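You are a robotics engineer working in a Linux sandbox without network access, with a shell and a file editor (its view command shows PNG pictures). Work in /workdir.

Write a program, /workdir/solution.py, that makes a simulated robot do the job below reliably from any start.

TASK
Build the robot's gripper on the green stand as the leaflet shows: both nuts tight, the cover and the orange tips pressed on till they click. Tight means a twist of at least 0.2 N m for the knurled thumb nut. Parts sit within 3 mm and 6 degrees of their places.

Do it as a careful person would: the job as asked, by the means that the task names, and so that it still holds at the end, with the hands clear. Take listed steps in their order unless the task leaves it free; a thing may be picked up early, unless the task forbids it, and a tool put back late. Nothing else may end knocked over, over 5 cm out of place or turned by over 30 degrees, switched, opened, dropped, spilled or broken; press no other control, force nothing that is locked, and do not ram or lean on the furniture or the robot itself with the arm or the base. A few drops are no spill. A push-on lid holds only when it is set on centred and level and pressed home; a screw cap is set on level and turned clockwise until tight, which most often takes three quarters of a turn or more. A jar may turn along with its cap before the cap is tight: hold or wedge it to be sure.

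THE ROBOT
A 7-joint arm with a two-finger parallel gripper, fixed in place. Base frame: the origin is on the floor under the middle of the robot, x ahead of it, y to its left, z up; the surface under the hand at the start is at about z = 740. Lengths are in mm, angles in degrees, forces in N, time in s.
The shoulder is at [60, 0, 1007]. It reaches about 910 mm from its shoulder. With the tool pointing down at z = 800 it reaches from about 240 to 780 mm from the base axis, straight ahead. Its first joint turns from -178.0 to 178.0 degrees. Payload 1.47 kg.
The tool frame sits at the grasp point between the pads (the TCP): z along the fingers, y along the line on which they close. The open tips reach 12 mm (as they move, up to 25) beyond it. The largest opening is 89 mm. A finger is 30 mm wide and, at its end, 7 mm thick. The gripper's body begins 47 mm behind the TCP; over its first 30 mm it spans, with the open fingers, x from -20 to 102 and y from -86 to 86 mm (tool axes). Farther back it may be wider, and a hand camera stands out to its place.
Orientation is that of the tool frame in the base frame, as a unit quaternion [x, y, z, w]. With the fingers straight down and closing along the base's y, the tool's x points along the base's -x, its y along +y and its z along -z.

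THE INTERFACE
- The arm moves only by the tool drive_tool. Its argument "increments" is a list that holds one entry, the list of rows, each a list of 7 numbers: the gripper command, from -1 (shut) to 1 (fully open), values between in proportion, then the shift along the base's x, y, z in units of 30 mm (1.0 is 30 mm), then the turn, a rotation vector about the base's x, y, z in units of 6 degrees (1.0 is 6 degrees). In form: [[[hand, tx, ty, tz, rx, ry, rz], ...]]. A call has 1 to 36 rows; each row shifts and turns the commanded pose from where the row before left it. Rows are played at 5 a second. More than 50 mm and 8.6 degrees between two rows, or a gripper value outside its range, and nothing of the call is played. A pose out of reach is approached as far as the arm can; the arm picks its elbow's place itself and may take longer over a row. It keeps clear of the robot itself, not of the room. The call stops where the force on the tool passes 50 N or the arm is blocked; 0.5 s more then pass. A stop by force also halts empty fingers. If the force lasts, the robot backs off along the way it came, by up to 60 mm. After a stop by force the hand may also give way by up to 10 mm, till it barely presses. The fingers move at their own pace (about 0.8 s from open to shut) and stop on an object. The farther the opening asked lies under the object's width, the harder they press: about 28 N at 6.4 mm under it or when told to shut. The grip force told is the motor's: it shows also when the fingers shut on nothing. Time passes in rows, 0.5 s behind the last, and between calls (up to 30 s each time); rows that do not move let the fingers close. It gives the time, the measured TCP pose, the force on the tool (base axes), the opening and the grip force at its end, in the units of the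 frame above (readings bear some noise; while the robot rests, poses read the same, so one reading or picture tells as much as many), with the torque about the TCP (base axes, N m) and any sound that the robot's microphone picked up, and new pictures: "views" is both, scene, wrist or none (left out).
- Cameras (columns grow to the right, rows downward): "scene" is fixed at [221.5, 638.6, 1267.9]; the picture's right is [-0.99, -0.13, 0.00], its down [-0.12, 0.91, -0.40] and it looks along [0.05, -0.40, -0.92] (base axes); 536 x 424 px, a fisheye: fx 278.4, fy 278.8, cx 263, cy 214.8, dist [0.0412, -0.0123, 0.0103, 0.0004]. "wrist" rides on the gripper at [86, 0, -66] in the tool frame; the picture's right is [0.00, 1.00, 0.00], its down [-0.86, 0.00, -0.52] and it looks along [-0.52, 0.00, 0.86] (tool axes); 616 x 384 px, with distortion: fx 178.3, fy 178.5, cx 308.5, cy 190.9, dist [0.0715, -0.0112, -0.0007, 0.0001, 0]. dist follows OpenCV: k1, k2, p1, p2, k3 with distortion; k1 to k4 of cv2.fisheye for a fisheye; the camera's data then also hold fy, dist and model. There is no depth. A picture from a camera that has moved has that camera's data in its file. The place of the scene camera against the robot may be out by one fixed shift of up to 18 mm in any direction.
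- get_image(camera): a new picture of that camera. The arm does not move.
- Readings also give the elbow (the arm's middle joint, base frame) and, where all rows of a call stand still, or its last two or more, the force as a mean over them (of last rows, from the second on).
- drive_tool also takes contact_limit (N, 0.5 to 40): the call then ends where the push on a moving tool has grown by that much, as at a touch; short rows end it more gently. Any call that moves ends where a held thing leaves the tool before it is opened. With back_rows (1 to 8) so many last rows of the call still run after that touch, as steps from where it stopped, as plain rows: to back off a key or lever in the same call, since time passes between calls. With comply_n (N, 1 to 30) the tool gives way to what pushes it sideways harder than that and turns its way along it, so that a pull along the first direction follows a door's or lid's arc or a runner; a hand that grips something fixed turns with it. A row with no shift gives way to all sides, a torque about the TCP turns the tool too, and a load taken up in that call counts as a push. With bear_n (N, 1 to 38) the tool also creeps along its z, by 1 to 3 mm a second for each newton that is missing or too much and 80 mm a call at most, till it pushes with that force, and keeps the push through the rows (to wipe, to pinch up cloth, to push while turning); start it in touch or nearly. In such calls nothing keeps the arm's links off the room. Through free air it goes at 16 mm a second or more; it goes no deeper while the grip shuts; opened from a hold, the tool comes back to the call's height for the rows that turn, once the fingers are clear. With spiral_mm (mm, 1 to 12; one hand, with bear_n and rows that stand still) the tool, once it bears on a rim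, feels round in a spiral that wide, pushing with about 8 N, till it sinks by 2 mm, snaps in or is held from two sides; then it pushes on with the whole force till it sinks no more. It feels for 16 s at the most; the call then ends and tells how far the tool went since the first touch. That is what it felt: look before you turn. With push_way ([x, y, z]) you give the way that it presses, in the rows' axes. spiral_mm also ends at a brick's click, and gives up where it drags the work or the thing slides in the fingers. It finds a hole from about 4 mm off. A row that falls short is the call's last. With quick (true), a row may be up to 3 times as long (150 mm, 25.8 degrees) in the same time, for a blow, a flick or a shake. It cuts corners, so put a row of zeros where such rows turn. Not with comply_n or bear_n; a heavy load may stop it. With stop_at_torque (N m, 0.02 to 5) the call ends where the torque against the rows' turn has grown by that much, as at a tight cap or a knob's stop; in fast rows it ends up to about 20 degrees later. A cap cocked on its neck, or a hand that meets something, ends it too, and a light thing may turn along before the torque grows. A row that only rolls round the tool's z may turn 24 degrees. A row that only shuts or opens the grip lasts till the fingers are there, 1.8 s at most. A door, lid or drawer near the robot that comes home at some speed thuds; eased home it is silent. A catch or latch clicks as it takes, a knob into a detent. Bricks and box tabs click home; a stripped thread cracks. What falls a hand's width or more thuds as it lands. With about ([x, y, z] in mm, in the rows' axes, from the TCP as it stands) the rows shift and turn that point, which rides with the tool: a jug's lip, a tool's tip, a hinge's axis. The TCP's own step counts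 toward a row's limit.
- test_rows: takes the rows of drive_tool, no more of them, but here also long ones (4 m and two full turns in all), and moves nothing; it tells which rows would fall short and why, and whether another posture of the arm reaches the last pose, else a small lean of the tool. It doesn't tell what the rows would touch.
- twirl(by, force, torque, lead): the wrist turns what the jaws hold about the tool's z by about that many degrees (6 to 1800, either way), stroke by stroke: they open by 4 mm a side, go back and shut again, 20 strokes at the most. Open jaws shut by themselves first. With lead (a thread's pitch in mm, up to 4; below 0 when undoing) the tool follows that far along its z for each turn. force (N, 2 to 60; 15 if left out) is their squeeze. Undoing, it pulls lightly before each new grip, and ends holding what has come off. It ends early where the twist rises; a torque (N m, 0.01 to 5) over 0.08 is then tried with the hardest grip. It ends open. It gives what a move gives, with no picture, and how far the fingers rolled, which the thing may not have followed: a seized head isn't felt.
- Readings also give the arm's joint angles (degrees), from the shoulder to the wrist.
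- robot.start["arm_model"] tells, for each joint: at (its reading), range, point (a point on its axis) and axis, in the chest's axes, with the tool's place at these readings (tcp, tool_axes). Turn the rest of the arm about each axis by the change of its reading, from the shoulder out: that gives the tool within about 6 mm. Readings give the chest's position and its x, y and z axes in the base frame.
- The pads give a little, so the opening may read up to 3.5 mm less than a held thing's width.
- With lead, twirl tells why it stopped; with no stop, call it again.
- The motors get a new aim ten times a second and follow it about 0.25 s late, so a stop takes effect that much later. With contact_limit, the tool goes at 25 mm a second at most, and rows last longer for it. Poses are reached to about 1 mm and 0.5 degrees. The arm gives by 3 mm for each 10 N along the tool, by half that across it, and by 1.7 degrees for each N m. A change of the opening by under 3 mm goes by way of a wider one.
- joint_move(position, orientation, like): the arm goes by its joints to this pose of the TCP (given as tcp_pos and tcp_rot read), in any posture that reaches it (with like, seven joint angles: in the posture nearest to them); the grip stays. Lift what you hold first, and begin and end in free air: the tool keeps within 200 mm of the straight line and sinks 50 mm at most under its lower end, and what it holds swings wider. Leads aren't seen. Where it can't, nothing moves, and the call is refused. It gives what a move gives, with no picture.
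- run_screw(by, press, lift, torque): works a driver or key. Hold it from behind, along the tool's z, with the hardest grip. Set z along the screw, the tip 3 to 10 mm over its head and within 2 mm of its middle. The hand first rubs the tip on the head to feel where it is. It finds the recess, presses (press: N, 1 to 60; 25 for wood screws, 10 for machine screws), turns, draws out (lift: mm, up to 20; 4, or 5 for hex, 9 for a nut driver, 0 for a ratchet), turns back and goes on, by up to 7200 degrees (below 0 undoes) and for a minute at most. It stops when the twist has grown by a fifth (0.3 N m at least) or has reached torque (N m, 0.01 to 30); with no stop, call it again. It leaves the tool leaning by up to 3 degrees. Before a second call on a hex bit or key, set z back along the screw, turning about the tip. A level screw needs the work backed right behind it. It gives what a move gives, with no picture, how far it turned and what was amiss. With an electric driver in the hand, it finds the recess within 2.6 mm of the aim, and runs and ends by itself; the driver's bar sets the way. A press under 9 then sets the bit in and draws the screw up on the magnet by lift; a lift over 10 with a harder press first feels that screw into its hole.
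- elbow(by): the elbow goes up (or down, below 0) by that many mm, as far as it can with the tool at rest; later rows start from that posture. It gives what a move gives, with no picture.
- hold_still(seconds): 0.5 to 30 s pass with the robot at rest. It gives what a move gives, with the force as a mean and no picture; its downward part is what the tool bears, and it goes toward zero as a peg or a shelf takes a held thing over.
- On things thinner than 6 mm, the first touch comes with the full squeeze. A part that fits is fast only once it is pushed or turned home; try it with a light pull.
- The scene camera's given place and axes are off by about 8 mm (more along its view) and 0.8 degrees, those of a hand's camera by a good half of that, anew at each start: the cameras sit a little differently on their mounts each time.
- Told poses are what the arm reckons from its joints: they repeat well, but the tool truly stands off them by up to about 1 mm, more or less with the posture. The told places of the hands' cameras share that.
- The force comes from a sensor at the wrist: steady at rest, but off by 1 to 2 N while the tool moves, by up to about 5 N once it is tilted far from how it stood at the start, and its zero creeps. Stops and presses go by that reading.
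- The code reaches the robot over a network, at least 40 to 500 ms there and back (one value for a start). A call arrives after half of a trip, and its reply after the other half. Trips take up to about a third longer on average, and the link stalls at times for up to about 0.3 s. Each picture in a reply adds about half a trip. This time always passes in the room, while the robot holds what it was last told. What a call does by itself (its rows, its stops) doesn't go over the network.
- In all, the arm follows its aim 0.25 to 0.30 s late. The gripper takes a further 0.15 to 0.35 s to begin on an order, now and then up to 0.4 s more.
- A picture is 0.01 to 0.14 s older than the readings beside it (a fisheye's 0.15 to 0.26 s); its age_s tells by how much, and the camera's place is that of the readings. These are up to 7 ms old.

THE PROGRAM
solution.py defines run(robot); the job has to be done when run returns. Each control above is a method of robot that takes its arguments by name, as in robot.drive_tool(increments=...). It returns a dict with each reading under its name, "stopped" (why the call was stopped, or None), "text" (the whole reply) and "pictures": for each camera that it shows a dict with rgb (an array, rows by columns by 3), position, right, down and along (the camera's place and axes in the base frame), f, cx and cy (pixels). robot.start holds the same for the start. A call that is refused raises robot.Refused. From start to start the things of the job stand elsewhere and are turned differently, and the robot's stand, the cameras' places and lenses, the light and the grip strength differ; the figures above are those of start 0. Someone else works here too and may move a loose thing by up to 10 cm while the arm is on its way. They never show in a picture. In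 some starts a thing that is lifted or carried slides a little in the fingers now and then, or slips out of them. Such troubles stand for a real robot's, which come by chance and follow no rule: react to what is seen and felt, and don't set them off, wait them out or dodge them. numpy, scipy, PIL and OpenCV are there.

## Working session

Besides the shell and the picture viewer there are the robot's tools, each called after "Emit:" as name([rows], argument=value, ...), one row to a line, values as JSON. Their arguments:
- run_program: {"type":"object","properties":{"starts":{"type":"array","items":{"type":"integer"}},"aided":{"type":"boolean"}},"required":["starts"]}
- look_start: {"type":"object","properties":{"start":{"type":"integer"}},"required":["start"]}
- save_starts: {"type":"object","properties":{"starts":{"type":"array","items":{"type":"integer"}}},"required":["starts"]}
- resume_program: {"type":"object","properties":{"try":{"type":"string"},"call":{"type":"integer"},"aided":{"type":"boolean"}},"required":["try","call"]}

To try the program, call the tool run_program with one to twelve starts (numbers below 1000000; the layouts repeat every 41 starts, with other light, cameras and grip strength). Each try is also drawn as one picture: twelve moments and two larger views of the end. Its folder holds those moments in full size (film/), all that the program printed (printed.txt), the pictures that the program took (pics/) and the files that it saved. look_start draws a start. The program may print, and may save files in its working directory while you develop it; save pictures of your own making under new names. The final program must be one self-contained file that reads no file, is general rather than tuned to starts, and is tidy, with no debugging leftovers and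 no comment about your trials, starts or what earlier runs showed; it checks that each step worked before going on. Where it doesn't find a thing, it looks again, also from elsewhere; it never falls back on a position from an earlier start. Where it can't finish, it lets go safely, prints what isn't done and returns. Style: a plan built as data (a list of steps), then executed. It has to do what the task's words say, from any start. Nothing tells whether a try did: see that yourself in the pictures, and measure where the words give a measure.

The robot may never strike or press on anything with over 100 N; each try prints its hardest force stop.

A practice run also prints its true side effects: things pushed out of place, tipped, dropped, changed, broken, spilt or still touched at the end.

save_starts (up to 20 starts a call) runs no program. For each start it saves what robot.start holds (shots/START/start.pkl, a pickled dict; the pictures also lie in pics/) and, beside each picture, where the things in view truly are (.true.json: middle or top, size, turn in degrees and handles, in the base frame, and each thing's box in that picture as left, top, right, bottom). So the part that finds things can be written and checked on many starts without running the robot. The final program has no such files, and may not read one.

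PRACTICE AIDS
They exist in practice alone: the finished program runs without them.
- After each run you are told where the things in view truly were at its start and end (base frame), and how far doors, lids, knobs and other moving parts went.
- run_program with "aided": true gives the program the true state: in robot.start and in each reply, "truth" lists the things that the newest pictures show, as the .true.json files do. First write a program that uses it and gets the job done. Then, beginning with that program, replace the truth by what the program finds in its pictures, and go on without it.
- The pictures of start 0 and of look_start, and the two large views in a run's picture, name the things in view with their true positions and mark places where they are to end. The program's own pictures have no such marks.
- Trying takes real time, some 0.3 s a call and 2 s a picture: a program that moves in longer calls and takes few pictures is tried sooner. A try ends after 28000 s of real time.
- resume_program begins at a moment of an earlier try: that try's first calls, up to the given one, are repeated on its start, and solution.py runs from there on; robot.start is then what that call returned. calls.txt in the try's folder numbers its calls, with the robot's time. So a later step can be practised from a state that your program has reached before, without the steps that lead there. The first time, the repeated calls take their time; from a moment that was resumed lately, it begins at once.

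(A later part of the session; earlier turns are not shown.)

```bash
cd /workdir/dev; cat g_bench.py c_hand.py
```

```text
from f_parts import *
# ---------------------------------------------------------------- the bench

FAINT, SURE, CLEAR = 0.2, 0.3, 0.42     # grades for the share of a thing's edges that pictures confirm


@dataclass(eq=False)
class Sighting:
    pose: np.ndarray = None
    score: float = 0.0
    length: float = 0.0     # of the edges in view, in pixels


@dataclass(eq=False)
class Thing:
    shape: Shape
    pose: np.ndarray
    kind: Kind = None
    loose: bool = False

    @property
    def middle(self):
        return carried(self.pose, self.shape.middle)

    @property
    def top(self):
        return carried(self.pose, self.shape.corners)[:, 2].max()

    def distance(self, points):
        return self.shape.distance(carried(inverse(self.pose), points))

    def covers(self, ground, margin):
        """Which points of the bench top lie under this thing or within a margin of it."""
        covered = norm(ground - self.middle) < self.shape.radius + 20
        covered[covered] = np.minimum(*(self.distance(ground[covered] + z * UP) for z in (6, 16))) < margin
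        return covered


def best_patches(yaws, step, layers):
    """The cells and yaws at which rectangles collect most of their maps; layers are (map, half size, centre)."""
    reach = int(max(norm(np.add(half, np.abs(centre))) for _, half, centre in layers) / step) + 1
    offsets = ground_grid(*[np.arange(-reach, reach + 1) * step] * 2)
    scores = []
    for yaw in yaws:
        local = carried(level(yaw=-yaw), offsets)[..., :2]
        scores.append(sum(cv2.filter2D(np.float32(values), -1, np.float32((np.abs(local - centre) < half).all(-1)),
                                       borderType=cv2.BORDER_CONSTANT) for values, half, centre in layers))
    best, turn = np.max(scores, axis=0), np.argmax(scores, axis=0)
    peaks = sorted(zip(*np.nonzero(best == ndimage.maximum_filter(best, 11))), key=lambda cell: -best[cell])
    return [(cell, yaws[turn[cell]]) for cell in peaks[:4]]


def find_stand(view):
    """How clearly one picture shows the stand, and the stand's pose."""
    grid = ground_grid(*[np.arange(-700, 701, 5.0)] * 2) + [*view.eye[:2], TABLE + 15]
    green, wood, grey = (view.shows(colour, grid) * 1.0 for colour in ("green", "wood", "grey"))
    near_green = cv2.boxFilter(green, -1, (51, 51), normalize=False) > 25
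    layers = [(2 * green - 2.5 * wood - ~near_green, (125, 50), (0, 0)), (0.1 * grey - 2 * green, (100, 28), (0, 0)),
              (0.5 * wood, (145, 70), (0, 0))]
    sightings = []
    for cell, yaw in best_patches(range(0, 180, 4), 5, layers):
        where = refine(STAND, scan(STAND, level(z=TABLE), [view], grid[cell], 24, 3, yaw + np.arange(-8, 9, 2)), [view])
        share, length = support(STAND, where, [view])
        sightings.append((near_green[cell] * share * length / (length + 150), where))
    return max(sightings, key=lambda pair: pair[0])


def nearest_views(views, point, count):
    """The pictures that show a point best."""
    around = point + 20 * np.array([[0, 0, 0], [1, 0, 0], [-1, 0, 0], [0, 1, 0], [0, -1, 0]])

    def merit(view):
        sight = view.eye - point
        return view.open[view.cells(view.project(around))].mean() ** 2 * sight[2] / norm(sight) ** 2

    return sorted(views, key=merit, reverse=True)[:count]


class Bench:
    """What stands where. Its frame is the stand's, with y pointing away from the robot."""
    CELL = 4.0

    def __init__(self, stand):
        self.frame = stand
        self.things = [Thing(STAND, stand)]
        self.room = []
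        self.doubted = []       # parts that turned out not to be there, or not to lie that way
        self.local = ground_grid(np.arange(-720, 721, self.CELL), np.arange(-400, 481, self.CELL))
        self.grid = carried(stand, self.local)
        self.top = self.bare = np.ones(self.grid.shape[:2], bool)

    def map_room(self, views):
        """Finds the leaflet and the bench's edges; beyond its ends and its back, walls are assumed."""
        wood = np.any([view.shows("wood", self.grid) for view in views], axis=0)
        self.bare = ndimage.binary_opening(wood, iterations=2)
        x, y = self.local[..., 0], self.local[..., 1]
        left, right = x[0, self.bare.sum(0) > 30][[0, -1]]
        front, back = y[self.bare.sum(1) > 30, 0][[0, -1]]
        covered = np.where(self.bare, -1.0, 1.0) * (y > 10) * (np.abs(x) < 400) * ~self.things[0].covers(self.grid, 4)
        layers = [(2 * covered, (210, 16), (0, 16)), (-covered, (230, 26), (0, 6))]
        cell, yaw = best_patches(range(-20, 21), self.CELL, layers)[0]
        leaflet = scan(LEAFLET, level(z=TABLE), views, self.grid[cell], 24, 2, bearing(self.frame[:, 0]) + yaw + np.arange(-2, 2.1))
        walls = (level(left, 0, 0, 180), level(right), level(0, back, 0, 90))
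        self.room = [Thing(LEAFLET, refine(LEAFLET, leaflet, views))] + [Thing(WALL, self.frame @ wall) for wall in walls]
        self.top = (y > front) & ~np.any([thing.covers(self.grid, 0) for thing in self.room], axis=0)

    def clearance(self, points, ignore=None, limit=30.0):
        """How far points stay from everything above the bench top, up to a limit."""
        least, low, high = limit, points.min(0), points.max(0)
        for thing in self.things + self.room:
            if thing is not ignore and norm(thing.middle - thing.middle.clip(low, high)) < thing.shape.radius + least:
                local = carried(inverse(thing.pose), points)
                near = local[(np.abs(local - thing.shape.middle) < thing.shape.size / 2 + least).all(1)]
                if len(near):
                    least = max(0.0, min(least, thing.shape.distance(near).min()))
        return least

    def parts(self, kind):
        return [thing for thing in self.things if thing.kind is kind]

    def neighbours(self, point, ignore=None):
        return [thing for thing in self.things
                if thing is not ignore and norm(thing.middle - point) < thing.shape.radius + 60]

    def around(self, point, radius):
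        return norm((self.grid - point)[..., :2]) < radius

    def cell(self, points):
        index = np.round((carried(inverse(self.frame), points) - self.local[0, 0]) / self.CELL).astype(int)
        return index[..., 1].clip(0, len(self.grid) - 1), index[..., 0].clip(0, len(self.grid[0]) - 1)

    def colour_share(self, views, colour, points, free):
        """For each point, the share of the pictures that show a colour there in front of free bench top."""
        hits, total = 0, 0.1
        for view in views:
            sight = view.eye - points
            behind = points - sight * (points[:, 2:] - TABLE) / sight[:, 2:]
            cells = view.cells(view.project(points))
            weight = view.open[cells] * free[self.cell(behind)] * (sight[:, 2] / norm(sight)) ** 3
            hits, total = hits + weight * view.colours[colour][cells], total + weight
        return hits / total

    def seeds(self, kind, views, area, rests):
        """Places in an area, outside the known things, where the kind's colour gathers; the likeliest first."""
        free = self.top & ~np.any([thing.covers(self.grid, 4) for thing in self.things], axis=0)
        area = area & free
        blur = (4 if kind.colour == "grey" else kind.shape.size[:2].min() / 4) / self.CELL
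        score = np.zeros(area.shape)
        for height in {top + rest[2, 3] if rest[2, 2] > 0.99 else round(carried(rest, kind.shape.middle)[2])
                       for rest in rests for top in kind.tops}:
            layer = np.zeros(area.shape)
            layer[area] = self.colour_share(views, kind.colour, self.grid[area] + height * UP, free)
            score = np.maximum(score, cv2.GaussianBlur(layer, (0, 0), blur))
        peaks = (score == ndimage.maximum_filter(score, 9)) & (score > 0.25)
        prominence = score - 0.6 * cv2.GaussianBlur(score, (0, 0), 5 * blur)
        return list(self.grid[peaks][np.argsort(-prominence[peaks])][:16 if kind.colour == "grey" else 5])

    def ledges(self, point):
        """Places on the level faces of known things where something dropped at a point may have landed."""
        offsets = ground_grid(*[np.arange(-40, 41, 4.0)] * 2).reshape(-1, 3)
        ground, steps = offsets + [*point[:2], TABLE], np.arange(0, 160.0)
        heights = np.zeros(len(ground))
        for thing in self.neighbours(point):
            inside = thing.distance(ground[:, None] + np.outer(steps, UP)) < 0.5
            heights = np.maximum(heights, (inside * steps).max(1))
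        patches = np.column_stack([np.round(offsets[:, :2] / 28), heights])
        faces = [(patches == patch).all(1) for patch in np.unique(patches, axis=0) if 0 < patch[2] < point[2] - TABLE]
        return [ground[face].mean(0) + heights[face][0] * UP for face in faces if face.sum() > 9]

    def rate(self, kind, where, views, freedom=None, ignore=None):
        """Fits a kind near a pose, and grades the support that the pictures lend it."""
        middle = carried(where, kind.shape.middle)
        views, others = nearest_views(views, middle, 5), self.neighbours(middle, ignore)
        freedom = freedom or (FLAT if kind.symmetry or 5 < tilt_of(where) < 175 else SLIDE)
        where = refine(kind.shape, where, views, freedom, others=others)
        share, length = support(kind.shape, where, views, others)
        return Sighting(where, share * length / (length + 30), length)

    def relocate(self, part, views):
        return self.rate(part.kind, part.pose, views, ignore=part)

    def has_room(self, kind, where):
        inner = carried(where, kind.shape.filling[:100])
        others = [thing for thing in self.neighbours(where[:3, 3]) if (kind, thing.kind) != (DOWEL, HOLDER)]
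        return all(np.mean(thing.distance(inner) < -1.5) < 0.04 for thing in others + self.room)

    def candidates(self, kind, views, seeds, rests):
        """Sightings of a kind about some places, in each of some resting poses."""
        rated = []
        for seed, rest in product(seeds, rests):
            near = nearest_views(views, seed + 20 * UP, 4)
            period = kind.symmetry if abs(rest[2, 2]) > 0.99 else 360
            yaws = np.arange(0, period or 1, min(12, 220 / kind.shape.radius))
            half = np.clip(0.7 * kind.shape.radius, 15, 40)
            where = scan(kind.shape, raised(rest, seed[2]), near, seed, half, 2.5, yaws)
            rated.append(self.rate(kind, where, views))
        return rated

    def leaning(self, kind, sighting, views):
        """A sighting fitted anew for a part that leans on something next to it."""
        if self.clearance(carried(sighting.pose, part_points(kind))) > 8:
            return sighting
        middle = carried(sighting.pose, kind.shape.middle)
        turns = product(range(-24, 25, 12), range(-24, 25, 12), (-8, 0, 8))
        shifts = np.array(list(product(range(-8, 9, 2), range(-8, 9, 2), range(-8, 13, 2))))
        poses = [nudged(sighting.pose, middle, [0, 0, 0, *turn]) for turn in turns]
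        fitted = self.rate(kind, best_shifted(kind.shape, poses, nearest_views(views, middle, 4), shifts), views, FREE)
        points = carried(fitted.pose, part_points(kind))
        propped = points[:, 2].min() > TABLE - 2.5 and self.clearance(points) < 4
        return replace(fitted, score=fitted.score - 0.05) if propped else sighting

    def enter(self, kind, where):
        """Adds a loose part; a cover that lies raised on nothing known has its rest under it."""
        lifted = kind.lift and abs(carried(where, kind.shape.corners)[:, 2].min() - TABLE - kind.lift) < 2
        if lifted and self.clearance(carried(where, part_points(kind))) > 3:
            self.things.append(Thing(COVER_REST, level(*where[:2, 3], TABLE, bearing(where[:, 0]))))
        self.things.append(Thing(kind.shape, where, kind, loose=True))

    def dowel_seats(self):
        return [holder.pose @ seat for holder in self.parts(HOLDER) for seat in DOWEL_SEATS]

    def search(self, kind, count, views, area):
        """Finds things of a kind that stand on an area as they were laid out, until there are so many."""
        rests = [level(z=kind.lift)]
        rated = ([self.rate(kind, seat, views) for seat in self.dowel_seats()] if kind is DOWEL
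                 else self.candidates(kind, views, self.seeds(kind, views, area, rests), rests))
        for sighting in sorted(rated, key=lambda sighting: -sighting.score):
            if len(self.parts(kind)) < count and sighting.score > SURE and self.has_room(kind, sighting.pose):
                self.enter(kind, sighting.pose)

    def follow_holder(self, views, area):
        """Keeps track of the block that the dowel pins stand in."""
        for holder in self.parts(HOLDER):
            if area[self.cell(holder.middle)] and self.relocate(holder, views).score < SURE:
                self.things.remove(holder)
        self.search(HOLDER, 1, views, area)

    def sight(self, kind, views, point, area, seats):
        """The likeliest sighting of a part lost at a point: on an area, on what stands there, or in some seats."""
        views = [view.without(view.outline(thing.shape, thing.pose, self.neighbours(thing.middle, thing))
                              for thing in self.things) for view in views]
        rests = resting_poses(kind) + [level(z=kind.lift)] * (kind.lift > 0)
        seated = [self.rate(kind, seat, views) for seat in seats]
        rated = self.candidates(kind, views, self.seeds(kind, views, area, rests), rests)
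        if not any(each.score > 1.2 * CLEAR and self.has_room(kind, each.pose) for each in rated):
            rated += self.candidates(kind, views, self.ledges(point), resting_poses(kind))
        rated += [self.leaning(kind, each, views) for each in sorted(rated, key=lambda each: -each.score)[:4]]
        rated = [replace(each, score=each.score * 0.7 ** self.doubts(kind, each.pose))
                 for each in seated + rated if each in seated or self.has_room(kind, each.pose)]
        best = max(rated, key=lambda each: each.score, default=Sighting())
        rivals = [each for each in rated if each.score > 0.8 * best.score
                  and norm(carried(each.pose, kind.shape.middle) - carried(best.pose, kind.shape.middle)) < 10]
        return max(rivals, key=lambda each: each.score * np.sqrt(each.length), default=best)

    def doubts(self, kind, where):
        return sum(part.kind is kind and mismatch(kind, part.pose, where) < 5 for part in self.doubted)

    def free_spots(self, part, shoulder):
        """Bare places within easy reach that leave room around a part; the best first."""
        taken = np.any([thing.covers(self.grid, 0) for thing in self.things if thing is not part], axis=0)
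        room = ndimage.distance_transform_edt(self.top & (self.bare | part.covers(self.grid, 9)) & ~taken) * self.CELL
        merit = (np.minimum(room - part.shape.radius, 55) - 0.03 * norm(self.grid - part.middle)
                 - 0.5 * (np.abs(norm((self.grid - shoulder)[..., :2]) - 500) - 130).clip(0))
        peaks = merit == ndimage.maximum_filter(merit, 15)
        return self.grid[peaks][np.argsort(-merit[peaks])][:5]
from b_shapes import *
# ---------------------------------------------------------------- the hand

WRIST_CAMERA = np.array([86.0, 0.0, -66.0])


def tip_reach(opening):
    """How far the fingertips stand beyond the TCP: the fingers swing on 55 mm links."""
    return np.sqrt(55 ** 2 - (opening / 2 - 9) ** 2) - 30.04


def finger_solids(opening):
    """Convex hulls of the pads and their linkages, in the tool frame."""
    end, inner = tip_reach(opening), opening / 2
    levels = [(0, 15, 0, 7), (33, 16, 0, 14), (48, 19, 0, 27), (70, 20, -2, 38)]
    solids = []
    for side in (-1, 1):
        rings = [at_height(span(-x, x, side * (inner + near), side * (inner + far)), end - back)
                 for back, x, near, far in levels]
        solids += [np.vstack(pair) for pair in zip(rings, rings[1:])]
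        solids.append(np.vstack([rings[-1], at_height(span(-20, 20, 0, side * 50), -95)]))
    return solids


@lru_cache(maxsize=None)
def hand_points(opening):
    """Points on the fingers, palm, camera and wrist, in the tool frame."""
    body = Shape().solid(span(-20, 38, -52, 52), -77, -47).solid(oblong(76, 104), -150, -77)
    body.solid(span(38, 102, -45, 45), -110, -47).solid(disc(46, corners=12), -300, -150)
    return np.vstack([skin(finger_solids(opening), 6), skin(body.solids, 13)])


@lru_cache(maxsize=None)
def hand_corners(opening):
    return hand_points(opening)[ConvexHull(hand_points(opening)).vertices]
```

```bash
cd /workdir/dev; cat d_view.py; cat hook.py; cat lg.sh tr.py
```

```text
from c_hand import *
# ---------------------------------------------------------------- pictures

def chroma(rgb):
    logs = np.log(cv2.GaussianBlur(rgb.astype(np.float32), (0, 0), 1.0) + 6)
    return logs[..., 0] - logs[..., 1], logs[..., 1] - logs[..., 2], logs[..., 1]


def wood_colour(rgb):
    """The warmest of the picture's frequent colours: the bench top, to which all colours are referred."""
    red, yellow, light = chroma(rgb)
    counts = np.histogram2d(red[light > 3.5], yellow[light > 3.5], 200, [[-0.8, 1.2]] * 2)[0]
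    counts = cv2.GaussianBlur(counts, (0, 0), 1.2)
    peaks = np.argwhere((counts == ndimage.maximum_filter(counts, 9)) & (counts > 0.04 * counts.max()))
    return peaks[peaks.sum(1).argmax()] * 0.01 - 0.795


class Camera:
    """What all wrist pictures share: the correction of the camera's told place, and the colour of the wood."""

    def __init__(self, picture):
        self.mount = np.eye(4)
        self.calibrated = False
        self.wood = wood_colour(picture["rgb"])


class View:
    """A wrist picture with its maps of edges and colours."""
    BINS = 12

    def __init__(self, reading, camera):
        picture = reading["pictures"]["wrist"]
        self.camera = camera
        self.rgb = picture["rgb"]
        self.size = np.array(self.rgb.shape[1::-1])
        self.focal = np.array([picture["f"], picture["fy"]])
        self.centre = np.array([picture["cx"], picture["cy"]])
        self.distortion = picture["dist"][:2]
        self.told = pose(picture["position"])
        axes = np.array([picture["right"], picture["down"], picture["along"]]).T
        self.told[:3, :3] = Rotation.from_matrix(axes).as_matrix()
        self.tool = pose(reading["tcp_pos"], Rotation.from_quat(reading["tcp_rot"]).as_rotvec(degrees=True))
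        self.opening = reading["grip_width"]
        self.image = np.log(cv2.GaussianBlur(self.rgb.astype(np.float32), (0, 0), 0.7) + 25)
        self.colours = self.classify()
        self.edges = None
        self.mask_hand()

    @property
    def pose(self):
        return self.told @ self.camera.mount

    @property
    def eye(self):
        return self.pose[:3, 3]

    def project(self, points, camera_pose=None):
        camera_pose = self.pose if camera_pose is None else camera_pose
        local = (points - camera_pose[:3, 3]) @ camera_pose[:3, :3]
        flat = local[..., :2] / np.maximum(local[..., 2:], 1.0)
        r2 = np.minimum((flat ** 2).sum(-1, keepdims=True), 4.5)
        return flat * (1 + self.distortion[0] * r2 + self.distortion[1] * r2 ** 2) * self.focal + self.centre

    def classify(self):
        red, yellow, light = chroma(self.rgb)
        red, yellow = red - self.camera.wood[0], yellow - self.camera.wood[1]
        wood = np.hypot(red, yellow) < 0.075
        neutral = (yellow < -0.1) & (yellow > -0.45) & (np.abs(red - 0.55 * yellow) < 0.1)
        usual = np.median(light[wood]) if wood.any() else light.mean()
        return {"wood": wood,
                "grey": neutral,
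                "black": (yellow < -0.1) & (red > -0.3) & (light < usual - 0.5),
                "green": (red < -0.27) & (yellow > -0.3) & (yellow < 0.02),
                "blue": (yellow < -0.42) & (red < -0.25),
                "brass": (yellow > 0.2) & (red > -0.04) & (red < 0.2),
                "orange": (red > 0.22) & (yellow > 0.05)}

    def mask_hand(self):
        covered = np.zeros(self.rgb.shape[:2], np.uint8)
        for solid in finger_solids(self.opening):
            pixels = self.project(carried(self.tool, solid)).clip(-2000, 2000).astype(np.int32)
            cv2.fillConvexPoly(covered, cv2.convexHull(pixels), 1)
        rim = 5 if self.camera.calibrated else 41
        covered = cv2.dilate(covered, np.ones((rim, rim), np.uint8))
        covered[int(0.87 * self.size[1]):] = covered[:4] = covered[:, :4] = covered[:, -4:] = 1
        self.open = covered == 0
        self.edges = None

    def without(self, outlines):
        """A copy of the picture in which whatever lies along some outlines counts for nothing."""
        view, covered = copy(self), np.zeros(self.open.shape, np.uint8)
        for _, pixels, tangents in outlines:
            for pixel, half in zip(pixels, tangents / 2):
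                cv2.line(covered, np.int32(pixel - half + 0.5), np.int32(pixel + half + 0.5), 1, 2)
        view.open, view.edges = self.open & (covered == 0), None
        return view

    def cells(self, pixels):
        """Row and column indices for pixel positions; those outside fall on the masked border."""
        cells = (pixels + 0.5).clip(0, self.size - 1).astype(np.intp)
        return cells[..., 1], cells[..., 0]

    def shows(self, colour, points):
        cells = self.cells(self.project(points))
        return self.colours[colour][cells] & self.open[cells]

    def edge_maps(self):
        """For each direction of an edge, how clearly one runs at or next to each pixel: -127 (none) to 127."""
        if self.edges is None:
            gx, gy = (cv2.Sobel(self.image, cv2.CV_32F, *order) / 8 for order in ((1, 0), (0, 1)))
            xx, xy, yy = (cv2.GaussianBlur(p.sum(2), (0, 0), 0.7) for p in (gx * gx, gx * gy, gy * gy))
            maps = []
            for angle in np.arange(self.BINS) * np.pi / self.BINS:
                c, s = np.cos(angle), np.sin(angle)
                across = (s * s * xx - 2 * s * c * xy + c * c * yy).clip(0)
                strength = (np.sqrt(across) - 1.5 * np.sqrt((xx + yy - across).clip(0))).clip(0)
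                clear = cv2.GaussianBlur(strength / (strength + 0.035), (0, 0), 0.8)
                maps.append(np.where(self.open, (clear - 0.22) * 160, 0).astype(np.int8))
            self.edges = np.array(maps)
        return self.edges

    def outline(self, shape, where, others=()):
        """The edge samples of a shape that this picture shows: their indices, pixels and pixel tangents."""
        index = shape.shown(carried(inverse(where), self.eye))
        points = carried(where, shape.points[index])
        ahead = (points - self.eye) @ self.pose[:3, 2] > 0.4 * norm(points - self.eye)
        index, points = index[ahead], points[ahead]
        for other in others:
            back = inverse(other.pose)
            free = ~other.shape.hides(carried(back, points), carried(back, self.eye))
            index, points = index[free], points[free]
        pixels = self.project(points)
        return index, pixels, self.project(points + shape.tangents[index] @ where[:3, :3].T) - pixels

    def match(self, shape, where, reach, others=()):
        """The picture's edges within reach of the shape's: sample indices, edge pixels, normals and weights."""
        index, pixels, tangents = self.outline(shape, where, others)
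        keep = self.open[self.cells(pixels)] & (norm(tangents) > 0.25)
        index, pixels, tangents = index[keep], pixels[keep], tangents[keep]
        if len(index) < 3:
            return None
        lengths = norm(tangents)
        tangents = tangents / lengths[:, None]
        normals = tangents[:, ::-1] * [1, -1]
        steps = np.arange(-reach - 1.5, reach + 1.6, 0.5)
        lines = (pixels[:, None] + normals[:, None] * steps[:, None]).astype(np.float32)
        profile = sum(cv2.remap(self.image, lines + np.float32(k * tangents[:, None]), None, cv2.INTER_CUBIC,
                                borderMode=cv2.BORDER_REPLICATE) for k in (-1, 0, 1)) / 3
        slope = norm(profile[:, 2:] - profile[:, :-2])
        inner, steps = slope[:, 1:-1], steps[2:-2]
        peaks = (inner >= slope[:, 2:]) & (inner > slope[:, :-2])
        merit = peaks * np.sqrt(inner) * np.exp(-(steps / reach) ** 2)
        best, rows = merit.argmax(1), np.arange(len(index))
        before, peak, after = (slope[rows, best + k] for k in range(3))
        shift = steps[best] + 0.25 * (before - after) / np.minimum(before - 2 * peak + after, -1e-9)
        weights = ((peak - 0.02) / 0.08).clip(0, 1) * (merit.max(1) > 0)
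        shift = np.where(weights > 0, shift, 0)
        return Match(self, shape.points[index], pixels + normals * shift[:, None], normals, weights, lengths, shift)


class Match:
    """Edge samples of a shape paired with the edges found for them in one picture."""

    def __init__(self, view, points, pixels, normals, weights, lengths, shift):
        self.view, self.points, self.pixels, self.normals = view, points, pixels, normals
        self.weights, self.lengths, self.shift = weights, lengths, shift

    def misses(self, where, mount):
        seen = self.view.project(carried(where, self.points), self.view.told @ mount)
        return ((seen - self.pixels) * self.normals).sum(1) * self.weights


# ---------------------------------------------------------------- fitting shapes to pictures

SLIDE, FLAT, FREE = (0, 1), (0, 1, 5), (0, 1, 2, 3, 4, 5)


def nudged(where, pivot, change):
    """A pose shifted and turned about a pivot by six numbers."""
    return level(*pivot) @ pose(change[:3], change[3:]) @ level(*-pivot) @ where


def settle(misses, count, scale, stiffness=0.05):
    """Robust Gauss-Newton steps from zero on a function that gives misses in pixels."""
    values = np.zeros(count)
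    for _ in range(3):
        now = misses(values)
        slopes = np.column_stack([(misses(values + step) - now) * 100 for step in 0.01 * np.eye(count)])
        weighted = slopes.T / (1 + (now / scale) ** 2)
        values -= np.linalg.solve(weighted @ slopes + stiffness * np.eye(count), weighted @ now + stiffness * values)
    return values


def refine(shape, where, views, freedom=FLAT, reaches=(4, 3, 2, 2), others=()):
    """The pose near a given one at which the shape's edges lie on those of the pictures."""
    spread = np.eye(6)[list(freedom)]
    for reach in reaches:
        matches = [m for m in (view.match(shape, where, reach, others) for view in views) if m]
        if not matches:
            break
        pivot = carried(where, shape.middle * [freedom == FREE, freedom == FREE, 1])

        def misses(values):
            trial = nudged(where, pivot, values @ spread)
            return np.concatenate([m.misses(trial, m.view.camera.mount) for m in matches])

        where = nudged(where, pivot, settle(misses, len(freedom), 0.25 * reach) @ spread)
    return where


def support(shape, where, views, others=()):
    """The share of the shape's visible edges that the pictures confirm, and their length in pixels."""
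    matches = [m for m in (view.match(shape, where, 2, others) for view in views) if m]
    length = sum(m.lengths.sum() for m in matches)
    hits = sum((m.lengths * m.weights * np.exp(-(m.shift / 0.9) ** 2)).sum() for m in matches)
    return hits / max(length, 1), length


def best_shifted(shape, poses, views, offsets):
    """Of some poses, each shifted by each of some offsets, the one whose edges the pictures show most clearly."""
    best = (-np.inf, None)
    for where in poses:
        scores = np.zeros(len(offsets))
        for view in views:
            index, pixels, tangents = view.outline(shape, where)
            points = carried(where, shape.points[index])
            slopes = np.stack([view.project(points + axis) - pixels for axis in np.eye(3)], 1)
            rows, columns = view.cells(np.float32(pixels[:, None]) + np.float32(offsets) @ np.float32(slopes))
            bins = np.round(np.arctan2(tangents[:, 1], tangents[:, 0]) / np.pi * View.BINS).astype(int) % View.BINS
            scores += norm(tangents) @ view.edge_maps()[bins[:, None], rows, columns]
        if scores.max() > best[0]:
            best = (scores.max(), level(*offsets[scores.argmax()]) @ where)
    return best[1]


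def scan(shape, rest, views, centre, half, step, yaws):
    """The best pose of a resting shape among the given yaws and a square grid of places."""
    offsets = ground_grid(*[np.arange(-half, half + 0.1, step)] * 2).reshape(-1, 3)
    return best_shifted(shape, [level(*centre[:2], 0, yaw) @ rest for yaw in yaws], views, offsets)


def slipped_pose(shape, where, view):
    """The pose of a held shape if a picture shows that it has slid down or turned between the pads, else None."""
    pivot = carried(view.tool, (tip_reach(view.opening) - 4) * UP)
    across = view.tool[:3, 1]
    down = across * across[2] - UP
    poses = [nudged(level(*slide * down) @ where, pivot, [0, 0, 0, *turn * across])
             for slide in range(0, 15, 3) for turn in range(-24, 25, 2)]
    seen = best_shifted(shape, poses, [view], np.outer(np.arange(-1.5, 1.6, 0.5), down))
    slide = (carried(seen @ inverse(where), pivot) - pivot) @ down
    moved = slide > 3.2 or norm(turn_of(seen @ inverse(where))) > 5
    return seen if moved and support(shape, seen, [view])[0] > support(shape, where, [view])[0] + 0.1 else None


def calibrate(shape, where, views):
    """Corrects the camera's mount so that all pictures agree on a fixed shape; gives the shape's pose."""
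    camera = views[0].camera
    guesses = [where] * len(views)
    if not camera.calibrated:
        yaws = bearing(where[:, 0]) + np.arange(-3, 3.1, 1.5)
        guesses = [refine(shape, scan(shape, level(z=TABLE), [view], where[:2, 3], 24, 2, yaws), [view], FREE)
                   for view in views]
    for reach in (3, 4, 3, 2, 2):
        matches = [m for m in (view.match(shape, guess, reach) for view, guess in zip(views, guesses)) if m]

        def trial(values):
            return where @ level(values[0], values[1], 0, values[2]), camera.mount @ pose(values[3:6], values[6:])

        def misses(values):
            return np.concatenate([m.misses(*trial(values)) for m in matches])

        where, camera.mount = trial(settle(misses, 9, 0.25 * reach if camera.calibrated else 5))
        camera.calibrated = True
        guesses = [where] * len(views)
    for view in views:
        view.mask_hand()
    return where
import pickle as _pk, time as _tm, builtins as _bi, traceback as _tb
_run = run
_log = open('log.txt', 'w', buffering=1)
_J = {}
def _say(*a):
    _bi.print(*a, file=_log)
def print(*a):
    _say('##', *a)
    if not str(a[0]).startswith(' '): _bi.print(*a)
def _loc(m):
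    j = _J.get('job')
    if j is None or j.bench is None: return m[:3, 3].round(1).tolist()
    q = inverse(j.bench.frame) @ m
    return '%s y%.1f t%.1f' % (q[:3, 3].round(1).tolist(), bearing(q[:, 0]), min(tilt_of(q), 180 - tilt_of(q)))
_KEYS = {'dowel pin': 'dowel pin', 'centring ring': 'centring ring', 'housing': 'housing', 'thumb nut': 'thumb nut', 'pinion': 'pinion', 'jaw': 'jaw', 'cover': 'gripper cover', 'finger': 'gripper finger', 'orange tip': 'grip tip'}
def _truth(kind, where):
    j = _J['job']; c = carried(where, kind.shape.middle)
    ts = [t for t in j.arm.reading.get('truth') or [] if _KEYS.get(kind.name, '?') in t['name']]
    if not ts: return ''
    t = min(ts, key=lambda t: norm(np.array(t['centre']) - c)); p = kind.symmetry or 1e-6
    return 'TRUTH d%s yaw%.1f tilt%s' % ((j.bench.frame[:3, :3].T @ (np.array(t['centre']) - c)).round(1).tolist(), wrapped((t['yaw'] - bearing(where[:, 0])) * 360 / p) * p / 360, t.get('tilt'))
class _Robot:
    def __init__(s, r): s.r = r; s.start = r.start; s.Refused = r.Refused; s.n = 0
    def __getattr__(s, name):
        def call(**k):
            r = getattr(s.r, name)(**k); s.n += 1
            extra = [l[:150] for l in r['text'].split('\n') if not l.startswith(('time', 'tcp_', 'wrist_f', 'ft_t', 'grip_w', 'finger_f', 'joint', 'elbow', 'chest', 'mean f', 'stops so'))]
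            if 'tcp_pos' in r:
                T = pose(r['tcp_pos'], Rotation.from_quat(r['tcp_rot']).as_rotvec(degrees=True))
                _say(s.n, r['time'], name[:5], len(k['increments'][0]) if 'increments' in k else '', {a: b for a, b in k.items() if a not in ('increments', 'push_way')} or '', _loc(T), 'F', r['wrist_force'], 'w', r['grip_width'], 'j7', r['joint angles'][6], ' | '.join(extra))
            if r.get('pictures'):
                _pk.dump({a: (({'wrist': dict(b['wrist'])}) if a == 'pictures' else b) for a, b in r.items()}, open('v%03d.pkl' % s.n, 'wb'))
            return r
        return call
def _wrap(cls, name, after):
    old = getattr(cls, name)
    def new(self, *a, **k):
        out = old(self, *a, **k)
        try: after(self, out, *a)
        except Exception: _say(_tb.format_exc())
        return out
    setattr(cls, name, new)
def _state(j, tag):
    b = j.bench
    _pk.dump(dict(frame=b.frame, mount=j.arm.camera.mount, wood=j.arm.camera.wood, bare=b.bare, top=b.top, room=[t.pose for t in b.room], held=j.held, load=j.load and j.load.kind.name,
                  things=[(t.kind.name if t.kind else 'stand' if t.shape is STAND else 'rest', t.pose, t.loose) for t in b.things]), open('s%03d%s.pkl' % (j.robot.n, tag), 'wb'))
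_wrap(Job, '__init__', lambda j, o, r: _J.update(job=j))
_wrap(Job, 'take_stock', lambda j, o: ([_say('## thing', t.kind.name, _loc(t.pose)) for t in j.bench.things if t.kind], _state(j, '')))
def _pt(kind, w): return '%s y%.0f t%.0f' % (carried(inverse(_J['job'].bench.frame) @ w, kind.shape.middle).round(1).tolist(), bearing((inverse(_J['job'].bench.frame) @ w)[:, 0]), tilt_of(w))
_wrap(Bench, 'relocate', lambda b, o, part, views: _say('## relocate', part.kind.name, round(o.score, 2), (o.pose - part.pose)[:3, 3].round(1).tolist(), _truth(part.kind, o.pose)))
_wrap(Bench, 'sight', lambda b, o, kind, *a: (_state(_J['job'], ''), _say('## sight', kind.name, round(o.score, 2), *(() if o.pose is None else (_pt(kind, o.pose), _truth(kind, o.pose))))))
_wrap(Planner, 'grasp', lambda p, g, part, step, place: _say('## grasp', part.kind.name, _pt(part.kind, part.pose), g and 'direct %s lean %d/%d to t%d w%d h%.1f p%.1f q%.1f' % (g.direct, 180 - tilt_of(g.pick.where @ g.hold.approach), 180 - tilt_of(g.put.where @ g.hold.tool), tilt_of(g.put.where), g.hold.width, g.hold.cost, g.pick.cost, g.put.cost)))
_wrap(Planner, 'fingertips_on', lambda p, o, part: _say('## touch', part.kind.name, _loc(o[0]), o[1]))
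_wrap(Job, 'lose', lambda j, o, part, point: (_state(j, ''), _say('## lose', part.kind.name, carried(inverse(j.bench.frame), point).round().tolist())))
_wrap(Job, 'secure', lambda j, o, part, *a: (_say('## placed', part.kind.name, _truth(part.kind, part.pose)), _state(j, '')))
_wrap(Job, 'gap', lambda j, o, w: _say('## gap %.1f' % o, (_J['job'].bench.frame[:3, :3].T @ (j.arm.tool @ j.held - w)[:3, 3])[:2].round(1).tolist()))
_fit = slipped_pose
def slipped_pose(shape, where, view):
    j = _J['job']; _state(j, ''); o = _fit(shape, where, view)
    _say('## hand', j.load.kind.name, _truth(j.load.kind, where), 'tool x', (j.bench.frame[:3, :3].T @ view.tool[:3, 0]).round(1).tolist(), *(() if o is None else ('SLID', (o - where)[:3, 3].round(1).tolist(), _truth(j.load.kind, o), 'tilt %.0f' % tilt_of(o))))
    return o
def run(robot):
    t = _tm.process_time()
    try: _run(_Robot(robot))
    except Exception: print(_tb.format_exc())
    _say('cpu', _tm.process_time() - t)
#!/bin/bash
# lg.sh dir pattern before after : compact log excerpt
grep -v " test_" /workdir/runs/$1/log.txt | sed -e "s/stopped in row \([0-9]*\): the force on the tool changed.*/TOUCH row \1/" -e "s/; the commanded pose.*//" -e "s/{'views': 'wrist'}/LOOK/" -e "s/'contact_limit': /lim/" -e "s/ drive / /" | awk '!($3==1 && $4 ~ /^\[/ && $0 !~ /heard|stopped/ && lastw==$(NF-2)) {print} {if ($0 !~ /^##/) lastw=$(NF-2)}' | uniq | grep -E -m ${5:-1} -B$3 -A$4 "$2" | cut -c1-${W:-190}
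from i_job import *
import pickle,glob,sys,time
from t_stand import draw
KINDS={k.name:k for k in (DOWEL,RING,HOUSING,NUT,PINION,JAW,COVER,FINGER,TIP,HOLDER,CHUCK)}
def rundir(r,s): return f'/workdir/runs/{r:03d}_start{s}'
def state(d,n=None):
    fs=sorted(glob.glob(d+'/s[0-9]*.pkl')); f=fs[0] if n is None else [f for f in fs if int(f.split('/')[-1][1:4])<=n][-1]
    z=pickle.load(open(f,'rb')); cam=Camera.__new__(Camera); cam.mount=z['mount']; cam.wood=z['wood']; cam.calibrated=True
    b=Bench(z['frame']); b.bare=z['bare']; b.top=z['top']; b.room=[Thing(sh,p) for sh,p in zip((LEAFLET,WALL,WALL,WALL),z['room'])]
    b.things=[Thing(STAND,p) if k=='stand' else Thing(COVER_REST,p) if k=='rest' else Thing(KINDS[k].shape,p,KINDS[k],l) for k,p,l in z['things']]
    return b,cam,z
def readings(d,lo=0,hi=9999): return {int(f[-7:-4]):pickle.load(open(f,'rb')) for f in sorted(glob.glob(d+'/v*.pkl')) if lo<=int(f[-7:-4])<=hi}
def bright(im): return (255*(im/255.)**0.65).astype(np.uint8)
def crop(v,items,p,half=70,scale=3):
    im=bright(draw(v,items,scale)); u=(v.project(p)+.5)*scale
    return cv2.getRectSubPix(im,(2*half*scale,)*2,tuple(u.tolist()))
```

```bash
cd /workdir/dev; cat b_shapes.py; cat t_hand.py t_show.py t_plan.py; ls ../runs | tail -30; df -h /workdir
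```

```text
from a_geom import *
# ---------------------------------------------------------------- shapes

def span(x0, x1, y0, y1):
    return np.array([[x0, y0], [x1, y0], [x1, y1], [x0, y1]], float)


def oblong(length, width, x=0.0):
    return span(x - length / 2, x + length / 2, -width / 2, width / 2)


def disc(radius, x=0.0, y=0.0, corners=24):
    angles = np.arange(corners) * 2 * np.pi / corners
    return np.column_stack([x + radius * np.cos(angles), y + radius * np.sin(angles)])


def at_height(outline, z):
    return np.column_stack([outline, np.full(len(outline), float(z))])


class Shape:
    """A rigid thing as sample points on its edges and as convex solids, with the origin in the middle of its foot."""

    def __init__(self, step=2.5):
        self.step = step
        self.samples = np.zeros((0, 9))     # point, tangent, and the wall's normal for a round wall's outline
        self.solids = []
        self.planes = []

    def line(self, a, b, wall=(0, 0, 0)):
        a, b = np.asarray(a, float), np.asarray(b, float)
        count = max(1, round(norm(b - a) / self.step))
        points = a + np.outer((np.arange(count) + 0.5) / count, b - a)
        rest = np.tile([*(b - a) / count, *wall], (count, 1))
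        self.samples = np.vstack([self.samples, np.hstack([points, rest])])
        return self

    def loop(self, outline, z):
        corners = at_height(outline, z)
        for a, b in zip(corners, np.roll(corners, -1, 0)):
            self.line(a, b)
        return self

    def circle(self, radius, z, x=0.0, y=0.0):
        count = max(12, round(2 * np.pi * radius / self.step))
        ring = disc(1, corners=count)
        tangents = at_height(ring[:, ::-1] * [-1, 1] * 2 * np.pi * radius / count, 0)
        rows = np.hstack([at_height(ring * radius + [x, y], z), tangents, 0 * tangents])
        self.samples = np.vstack([self.samples, rows])
        return self

    def solid(self, outline, z0, z1, top=None):
        corners = np.vstack([at_height(outline, z0), at_height(outline if top is None else top, z1)])
        self.solids.append(corners)
        self.planes.append(np.unique(ConvexHull(corners).equations.round(5), axis=0))
        return self

    def uprights(self, outline, z0, z1, top=None):
        for a, b in zip(at_height(outline, z0), at_height(outline if top is None else top, z1)):
            self.line(a, b)
        return self

    def block(self, outline, z0, z1):
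        return self.loop(outline, z0).loop(outline, z1).uprights(outline, z0, z1).solid(outline, z0, z1)

    def barrel(self, radius, z0, z1, x=0.0, y=0.0):
        for u, v in disc(1, corners=48):
            self.line((x + radius * u, y + radius * v, z0), (x + radius * u, y + radius * v, z1), (u, v, 0))
        return self.solid(disc(radius, x, y, 16), z0, z1)

    def cylinder(self, radius, z0, z1):
        return self.barrel(radius, z0, z1).circle(radius, z0).circle(radius, z1)

    def finish(self):
        self.points, self.tangents, self.walls = np.hsplit(self.samples, 3)
        self.corners = np.vstack(self.solids)
        low, high = self.corners.min(0), self.corners.max(0)
        self.middle = (low + high) / 2
        self.size = high - low
        self.radius = norm(self.corners - self.middle).max()
        cloud = np.random.default_rng(0).uniform(low, high, (3000, 3))
        self.filling = cloud[self.distance(cloud) < 0]
        return self

    def distance(self, points):
        """About how far points in the shape's frame are outside it."""
        return np.min([(points @ planes[:, :3].T + planes[:, 3]).max(-1) for planes in self.planes], axis=0)

    def hides(self, points, eye):
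        """Which points lie behind this shape as seen from the eye, all in the shape's frame."""
        hidden = np.zeros(len(points), bool)
        for planes in self.planes:
            out = points @ planes[:, :3].T + planes[:, 3] + 0.4
            rate = (eye - points) @ planes[:, :3].T
            crossing = -out / np.where(rate == 0, 1e-9, rate)
            hidden |= np.where(rate < 0, crossing, 0).max(1).clip(0) < np.where(rate >= 0, crossing, 1).min(1)
        return hidden

    def shown(self, eye):
        """Indices of the edge samples that an eye in the shape's frame sees."""
        sight = (eye - self.points)[:, :2]
        index = np.flatnonzero(np.abs((sight * self.walls[:, :2]).sum(1)) <= 0.066 * norm(sight))
        return index[~self.hides(self.points[index], eye)]


def stand_shape():
    shape = Shape(4).block(oblong(249, 99), 0, 15).block(oblong(204.4, 60.3), 15, 29.8).circle(14.2, 29.8)
    for side in (-1, 1):
        shape.circle(6.3, 29.8, 36 * side).barrel(3.8, 29.8, 47, 85 * side)
    return shape.finish()


def dowel_shape():
    return Shape(2).barrel(5.85, 1.5, 32.5).circle(4.8, 0).circle(4.8, 34).solid(disc(4.6, corners=8), 0, 34).finish()


def ring_shape():
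    return Shape().barrel(14, 0, 28).circle(14, 0.6).circle(14, 27).circle(9, 0).circle(9, 28).finish()


def housing_shape():
    body, pocket = oblong(114, 56), oblong(104, 44)
    shape = Shape(3.5).loop(body, 0).loop(body, 40).uprights(body, 0, 40).solid(body, 0, 26)
    shape.loop(pocket, 40).loop(pocket, 26).barrel(4, 26, 46).circle(3.5, 46.5)
    for side in (-1, 1):
        shape.solid(span(-57, 57, 22 * side, 28 * side), 0, 40).solid(span(52 * side, 57 * side, -28, 28), 0, 40)
        shape.block(span(57 * side, 100 * side, -16, 16), 0, 10).circle(4.7, 10, 85 * side)
    return shape.finish()


def nut_shape():
    return Shape().cylinder(12.75, 16, 36).barrel(7.8, 0, 16).circle(7.8, 0).circle(4, 0).finish()


def pinion_shape():
    return Shape(2).cylinder(10.5, 0, 13).circle(3.5, 0).circle(3.5, 13).finish()


def jaw_shape():
    foot = np.array([[50, -21.3], [50, -10.3], [12, -10.3], [12, 21.3], [-12, 21.3], [-12, -21.3]])
    post, cap = oblong(16, 20), oblong(13, 17)
    shape = Shape().loop(foot, 0).loop(foot, 13).uprights(foot, 0, 13)
    shape.solid(span(-12, 50, -21.3, -10.3), 0, 13).solid(oblong(24, 42.6), 0, 13)
    return shape.block(post, 13, 42).loop(cap, 43.5).solid(post, 42, 43.5, cap).finish()


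def cover_shape():
    shape = Shape(3.5).block(oblong(114, 56), 0, 8)
    for z in (0, 8):
        shape.loop(oblong(25.2, 21.2, -36), z).loop(oblong(25.2, 21.2, 36), z).circle(4.5, z)
    return shape.finish()


def finger_shape():
    foot, neck, tenon, cap = oblong(26, 30), span(-3, 13, -15, 15), oblong(8, 20, 6), oblong(5.6, 17.6, 6)
    shape = Shape().loop(foot, 0).loop(oblong(17.5, 21.5), 0).uprights(foot, 0, 26).solid(foot, 0, 26)
    shape.line((-13, -15, 26), (-13, 15, 26)).uprights(foot, 26, 47, neck).loop(neck, 47).solid(foot, 26, 47, neck)
    return shape.block(tenon, 47, 60.8).loop(cap, 62).solid(tenon, 60.8, 62, cap).finish()


def tip_shape():
    return Shape().block(oblong(18, 30), 0, 22).loop(oblong(9, 21), 0).finish()


def holder_shape():
    return Shape(3.5).block(oblong(90, 40), 0, 17).circle(6.3, 17, -24).circle(6.3, 17, 24).finish()


def chuck_shape():
    shape = Shape(4).circle(13, 98).circle(16, 98).circle(19.5, 88).barrel(20, 58, 88).circle(31, 58)
    return shape.solid(disc(32), 0, 58).solid(disc(17), 58, 98).finish()


def leaflet_shape():
    shape = Shape(8).solid(span(-210, 210, 0, 195), 0, 265, span(-210, 210, 150, 160))
    corners = [(-210, 150, 265), (-210, 0, 0), (210, 0, 0), (210, 150, 265)]
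    for a, b in zip(corners, corners[1:]):
        shape.line(a, b)
    return shape.finish()


def plain_shape(outline, height, top=None):
    return Shape().solid(outline, 0, height, top).finish()


def skin(solids, step):
    """Points about a step apart on the faces of convex solids."""
    points = []
    for corners in solids:
        for a, b, c in corners[ConvexHull(corners).simplices]:
            count = int(max(norm(a - b), norm(b - c), norm(c - a)) / step) + 1
            u, v = np.tril_indices(count + 1)
            points.append(a + np.outer(u / count, b - a) + np.outer(v / count, c - b))
    points = np.vstack(points)
    thinned = points[np.unique(np.round(points / (0.7 * step)), axis=0, return_index=True)[1]]
    return np.vstack([thinned, *solids])
from t_show import *
def samples(r,starts):
    for s in starts:
        d=rundir(r,s); n=0
        for l in open(d+'/log.txt'):
            if l[0].isdigit(): n=int(l.split()[0])
            if l.startswith('## hand'):
                b,cam,z=state(d,n); rd=readings(d,n,n)[n]; yield s,n,KINDS[z['load']],View(rd,cam),z['held'],l[l.index('TRUTH')+6:l.index('tool')] if 'TRUTH' in l else '',rd
def est(shape,where,view):
    pivot = carried(view.tool, (tip_reach(view.opening) - 4) * UP)
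    across = view.tool[:3, 1]
    down = across * across[2] - UP
    poses = [nudged(level(*slide * down) @ where, pivot, [0, 0, 0, *turn * across]) for slide in range(0, 15, 3) for turn in range(-24, 25, 2)]
    seen = best_shifted(shape, poses, [view], np.outer(np.arange(-1.5, 1.6, 0.5), down))
    return seen,(carried(seen @ inverse(where), pivot) - pivot) @ down,norm(turn_of(seen @ inverse(where)))
if __name__=='__main__':
  N=0
  for s,n,k,v,held,t,rd in samples(int(sys.argv[1]),map(int,sys.argv[2:])):
    w=v.tool@held; e,sl,tu=est(k.shape,w,v); N+=1
    a,b=support(k.shape,w,[v])[0],support(k.shape,e,[v])[0]
    real=t and (abs(eval(t[1:t.index(']')+1])[2])>2.5 or int(t.split('tilt')[1])%177>4)
    if real or (not k.mirror and (sl>3.2 or tu>5)): print(s,n,k.name[:6],'lean%d slide %.1f turn %.0f sup %.2f %.2f'%(180-tilt_of(v.tool),sl,tu,a,b),'REAL' if real else '',t)
  print(N)
from tr import *
np.set_printoptions(suppress=True)
KEYS = {'dowel pin': 'dowel pin', 'centring ring': 'centring ring', 'housing': 'housing', 'thumb nut': 'thumb nut', 'pinion': 'pinion', 'jaw': 'jaw', 'cover': 'gripper cover', 'finger': 'gripper finger', 'orange tip': 'grip tip'}
def true_pose(kind,r,near):
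    t=min([t for t in r['truth'] if KEYS[kind.name] in t['name']],key=lambda t:norm(np.array(t['centre'])-near))
    return level(*t['centre'],t['yaw'])@level(*-kind.shape.middle),t
if __name__=='__main__':
    ims=[]
    for r_,s,n in ((17,14,39),(17,14,47),(17,14,98),(17,14,104),(17,14,58),(17,14,69)):
        d=rundir(r_,s); b,cam,z=state(d,n); r=readings(d,n,n)[n]; v=View(r,cam); w,t=true_pose(DOWEL,r,v.tool[:3,3]); c=np.array(t['centre'])
        ims.append(np.vstack([crop(v,[],c,26,4),crop(v,[(DOWEL.shape,w)],c,26,4)]))
    print(t)
    cv2.imwrite('../tmp/a.png',np.hstack(ims))
from tt import *
from h_grasp import *
NAMES={'centring ring':RING,'dowel pin':DOWEL,'housing':HOUSING,'pinion':PINION,'jaw':JAW,'gripper finger':FINGER,'gripper cover':COVER,'thumb nut':NUT,'grip tip':TIP,'dowel block':HOLDER}
def world(s):
    S,T=layout(s); d=pickle.load(open(f'../shots/{s}/start.pkl','rb'))
    class R: start=d
    arm=Arm(R); b=Bench(S); lf=level(-28,72,0,10) if s==27 else level(0,146)
    for t in T:
        if 'leaflet' in t['name']: lf=inverse(S)@level(*t['centre'][:2],740,t['yaw'])@level(0,-96.5)
        for k,kind in NAMES.items():
            if k in t['name']:
                b.things.append(Thing(kind.shape,level(*t['centre'][:2],t['foot_top_z'][0],t['yaw'])@level(-19*(kind is JAW)),kind,True))
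                if kind is COVER: b.things.append(Thing(COVER_REST,raised(b.things[-1].pose,-12)))
    for p in ((450,-30),(500,70),(550,-30)): b.things.append(Thing(CHUCK.shape,S@level(*p),CHUCK))
    b.room=[Thing(sh,S@p) for sh,p in ((LEAFLET,lf),(WALL,level(-424,0,0,180)),(WALL,level(650)),(WALL,level(0,352,0,90)))]
    b.top=(b.local[...,1]>-236)&~np.any([t.covers(b.grid,0) for t in b.room],0)
    return arm,b,Planner(arm,b)
def put(arm,tool):
    arm.reading=dict(arm.reading,tcp_pos=tool[:3,3],tcp_rot=Rotation.from_matrix(tool[:3,:3]).as_quat()); arm.reading['joint angles']=[0]*6+[arm.spin(tool)]
if __name__=='__main__':
  for s in map(int,sys.argv[1:]):
    arm,b,pl=world(s); t0=time.time(); o=[]; p=carried(b.frame,np.array([0,-60,200.])); put(arm,tool_pose(p,arm.azimuth(p)-180))
    for st in PLAN:
        place=b.frame@st.place; ps=[p for p in b.parts(st.kind) if p.loose]
        if not ps: b.things.append(Thing(st.kind.shape,place,st.kind)); continue
        p=ps[0]
        for i in range(3):
            g=pl.grasp(p,st,place)
            if g is None: o.append('%s NONE'%st.kind.name); break
            tp=g.pick.where@g.hold.approach; tq=g.put.where@g.hold.tool; H=hand_points(g.pick.opening)
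            r1=pl.route(raised(tp,TABLE+72-carried(tp,H)[:,2].min()),H,72); put(arm,tp); b.things.remove(p)
            goal=raised(tq,st.entry-st.place[2,3]+5 if g.direct else 8)
            r2=pl.route(goal,np.vstack([hand_points(round(g.hold.width)),carried(inverse(g.hold.tool),part_points(st.kind))]),25); put(arm,raised(goal,40)); b.things.append(p)
            bad=[r is None or sum(np.isinf(arm.strain(q,0)) for q in r) for r in (r1,r2)]
            if g.hold.cost>4 or not g.direct or g.pick.cost>3 or g.put.cost>5 or any(bad): o.append('%s%s t%d h%.1f p%.1f q%.1f%s'%(st.kind.name.split()[-1],'' if g.direct else ' PARK',g.hold.tilt,g.hold.cost,g.pick.cost,g.put.cost,' ROUTE%s'%bad if any(bad) else ''))
            p.pose=g.put.where
            if g.direct: break
        p.pose=place; p.loose=False
    print(s,'%.0fs'%(time.time()-t0),' | '.join(o),flush=True)
011_start24
012_start24
013_start24
014_start24
015_start1
015_start14
015_start23
015_start27
015_start30
015_start34
016_start1
016_start14
016_start27
016_start34
017_start1
017_start14
017_start27
017_start34
018_start100
018_start101
018_start102
018_start103
018_start104
018_start105
018_start106
018_start107
018_start108
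018_start109
018_start110
018_start111
Filesystem      Size  Used Avail Use% Mounted on
/dev/vda        252G  3.5G   78G   5% /
```

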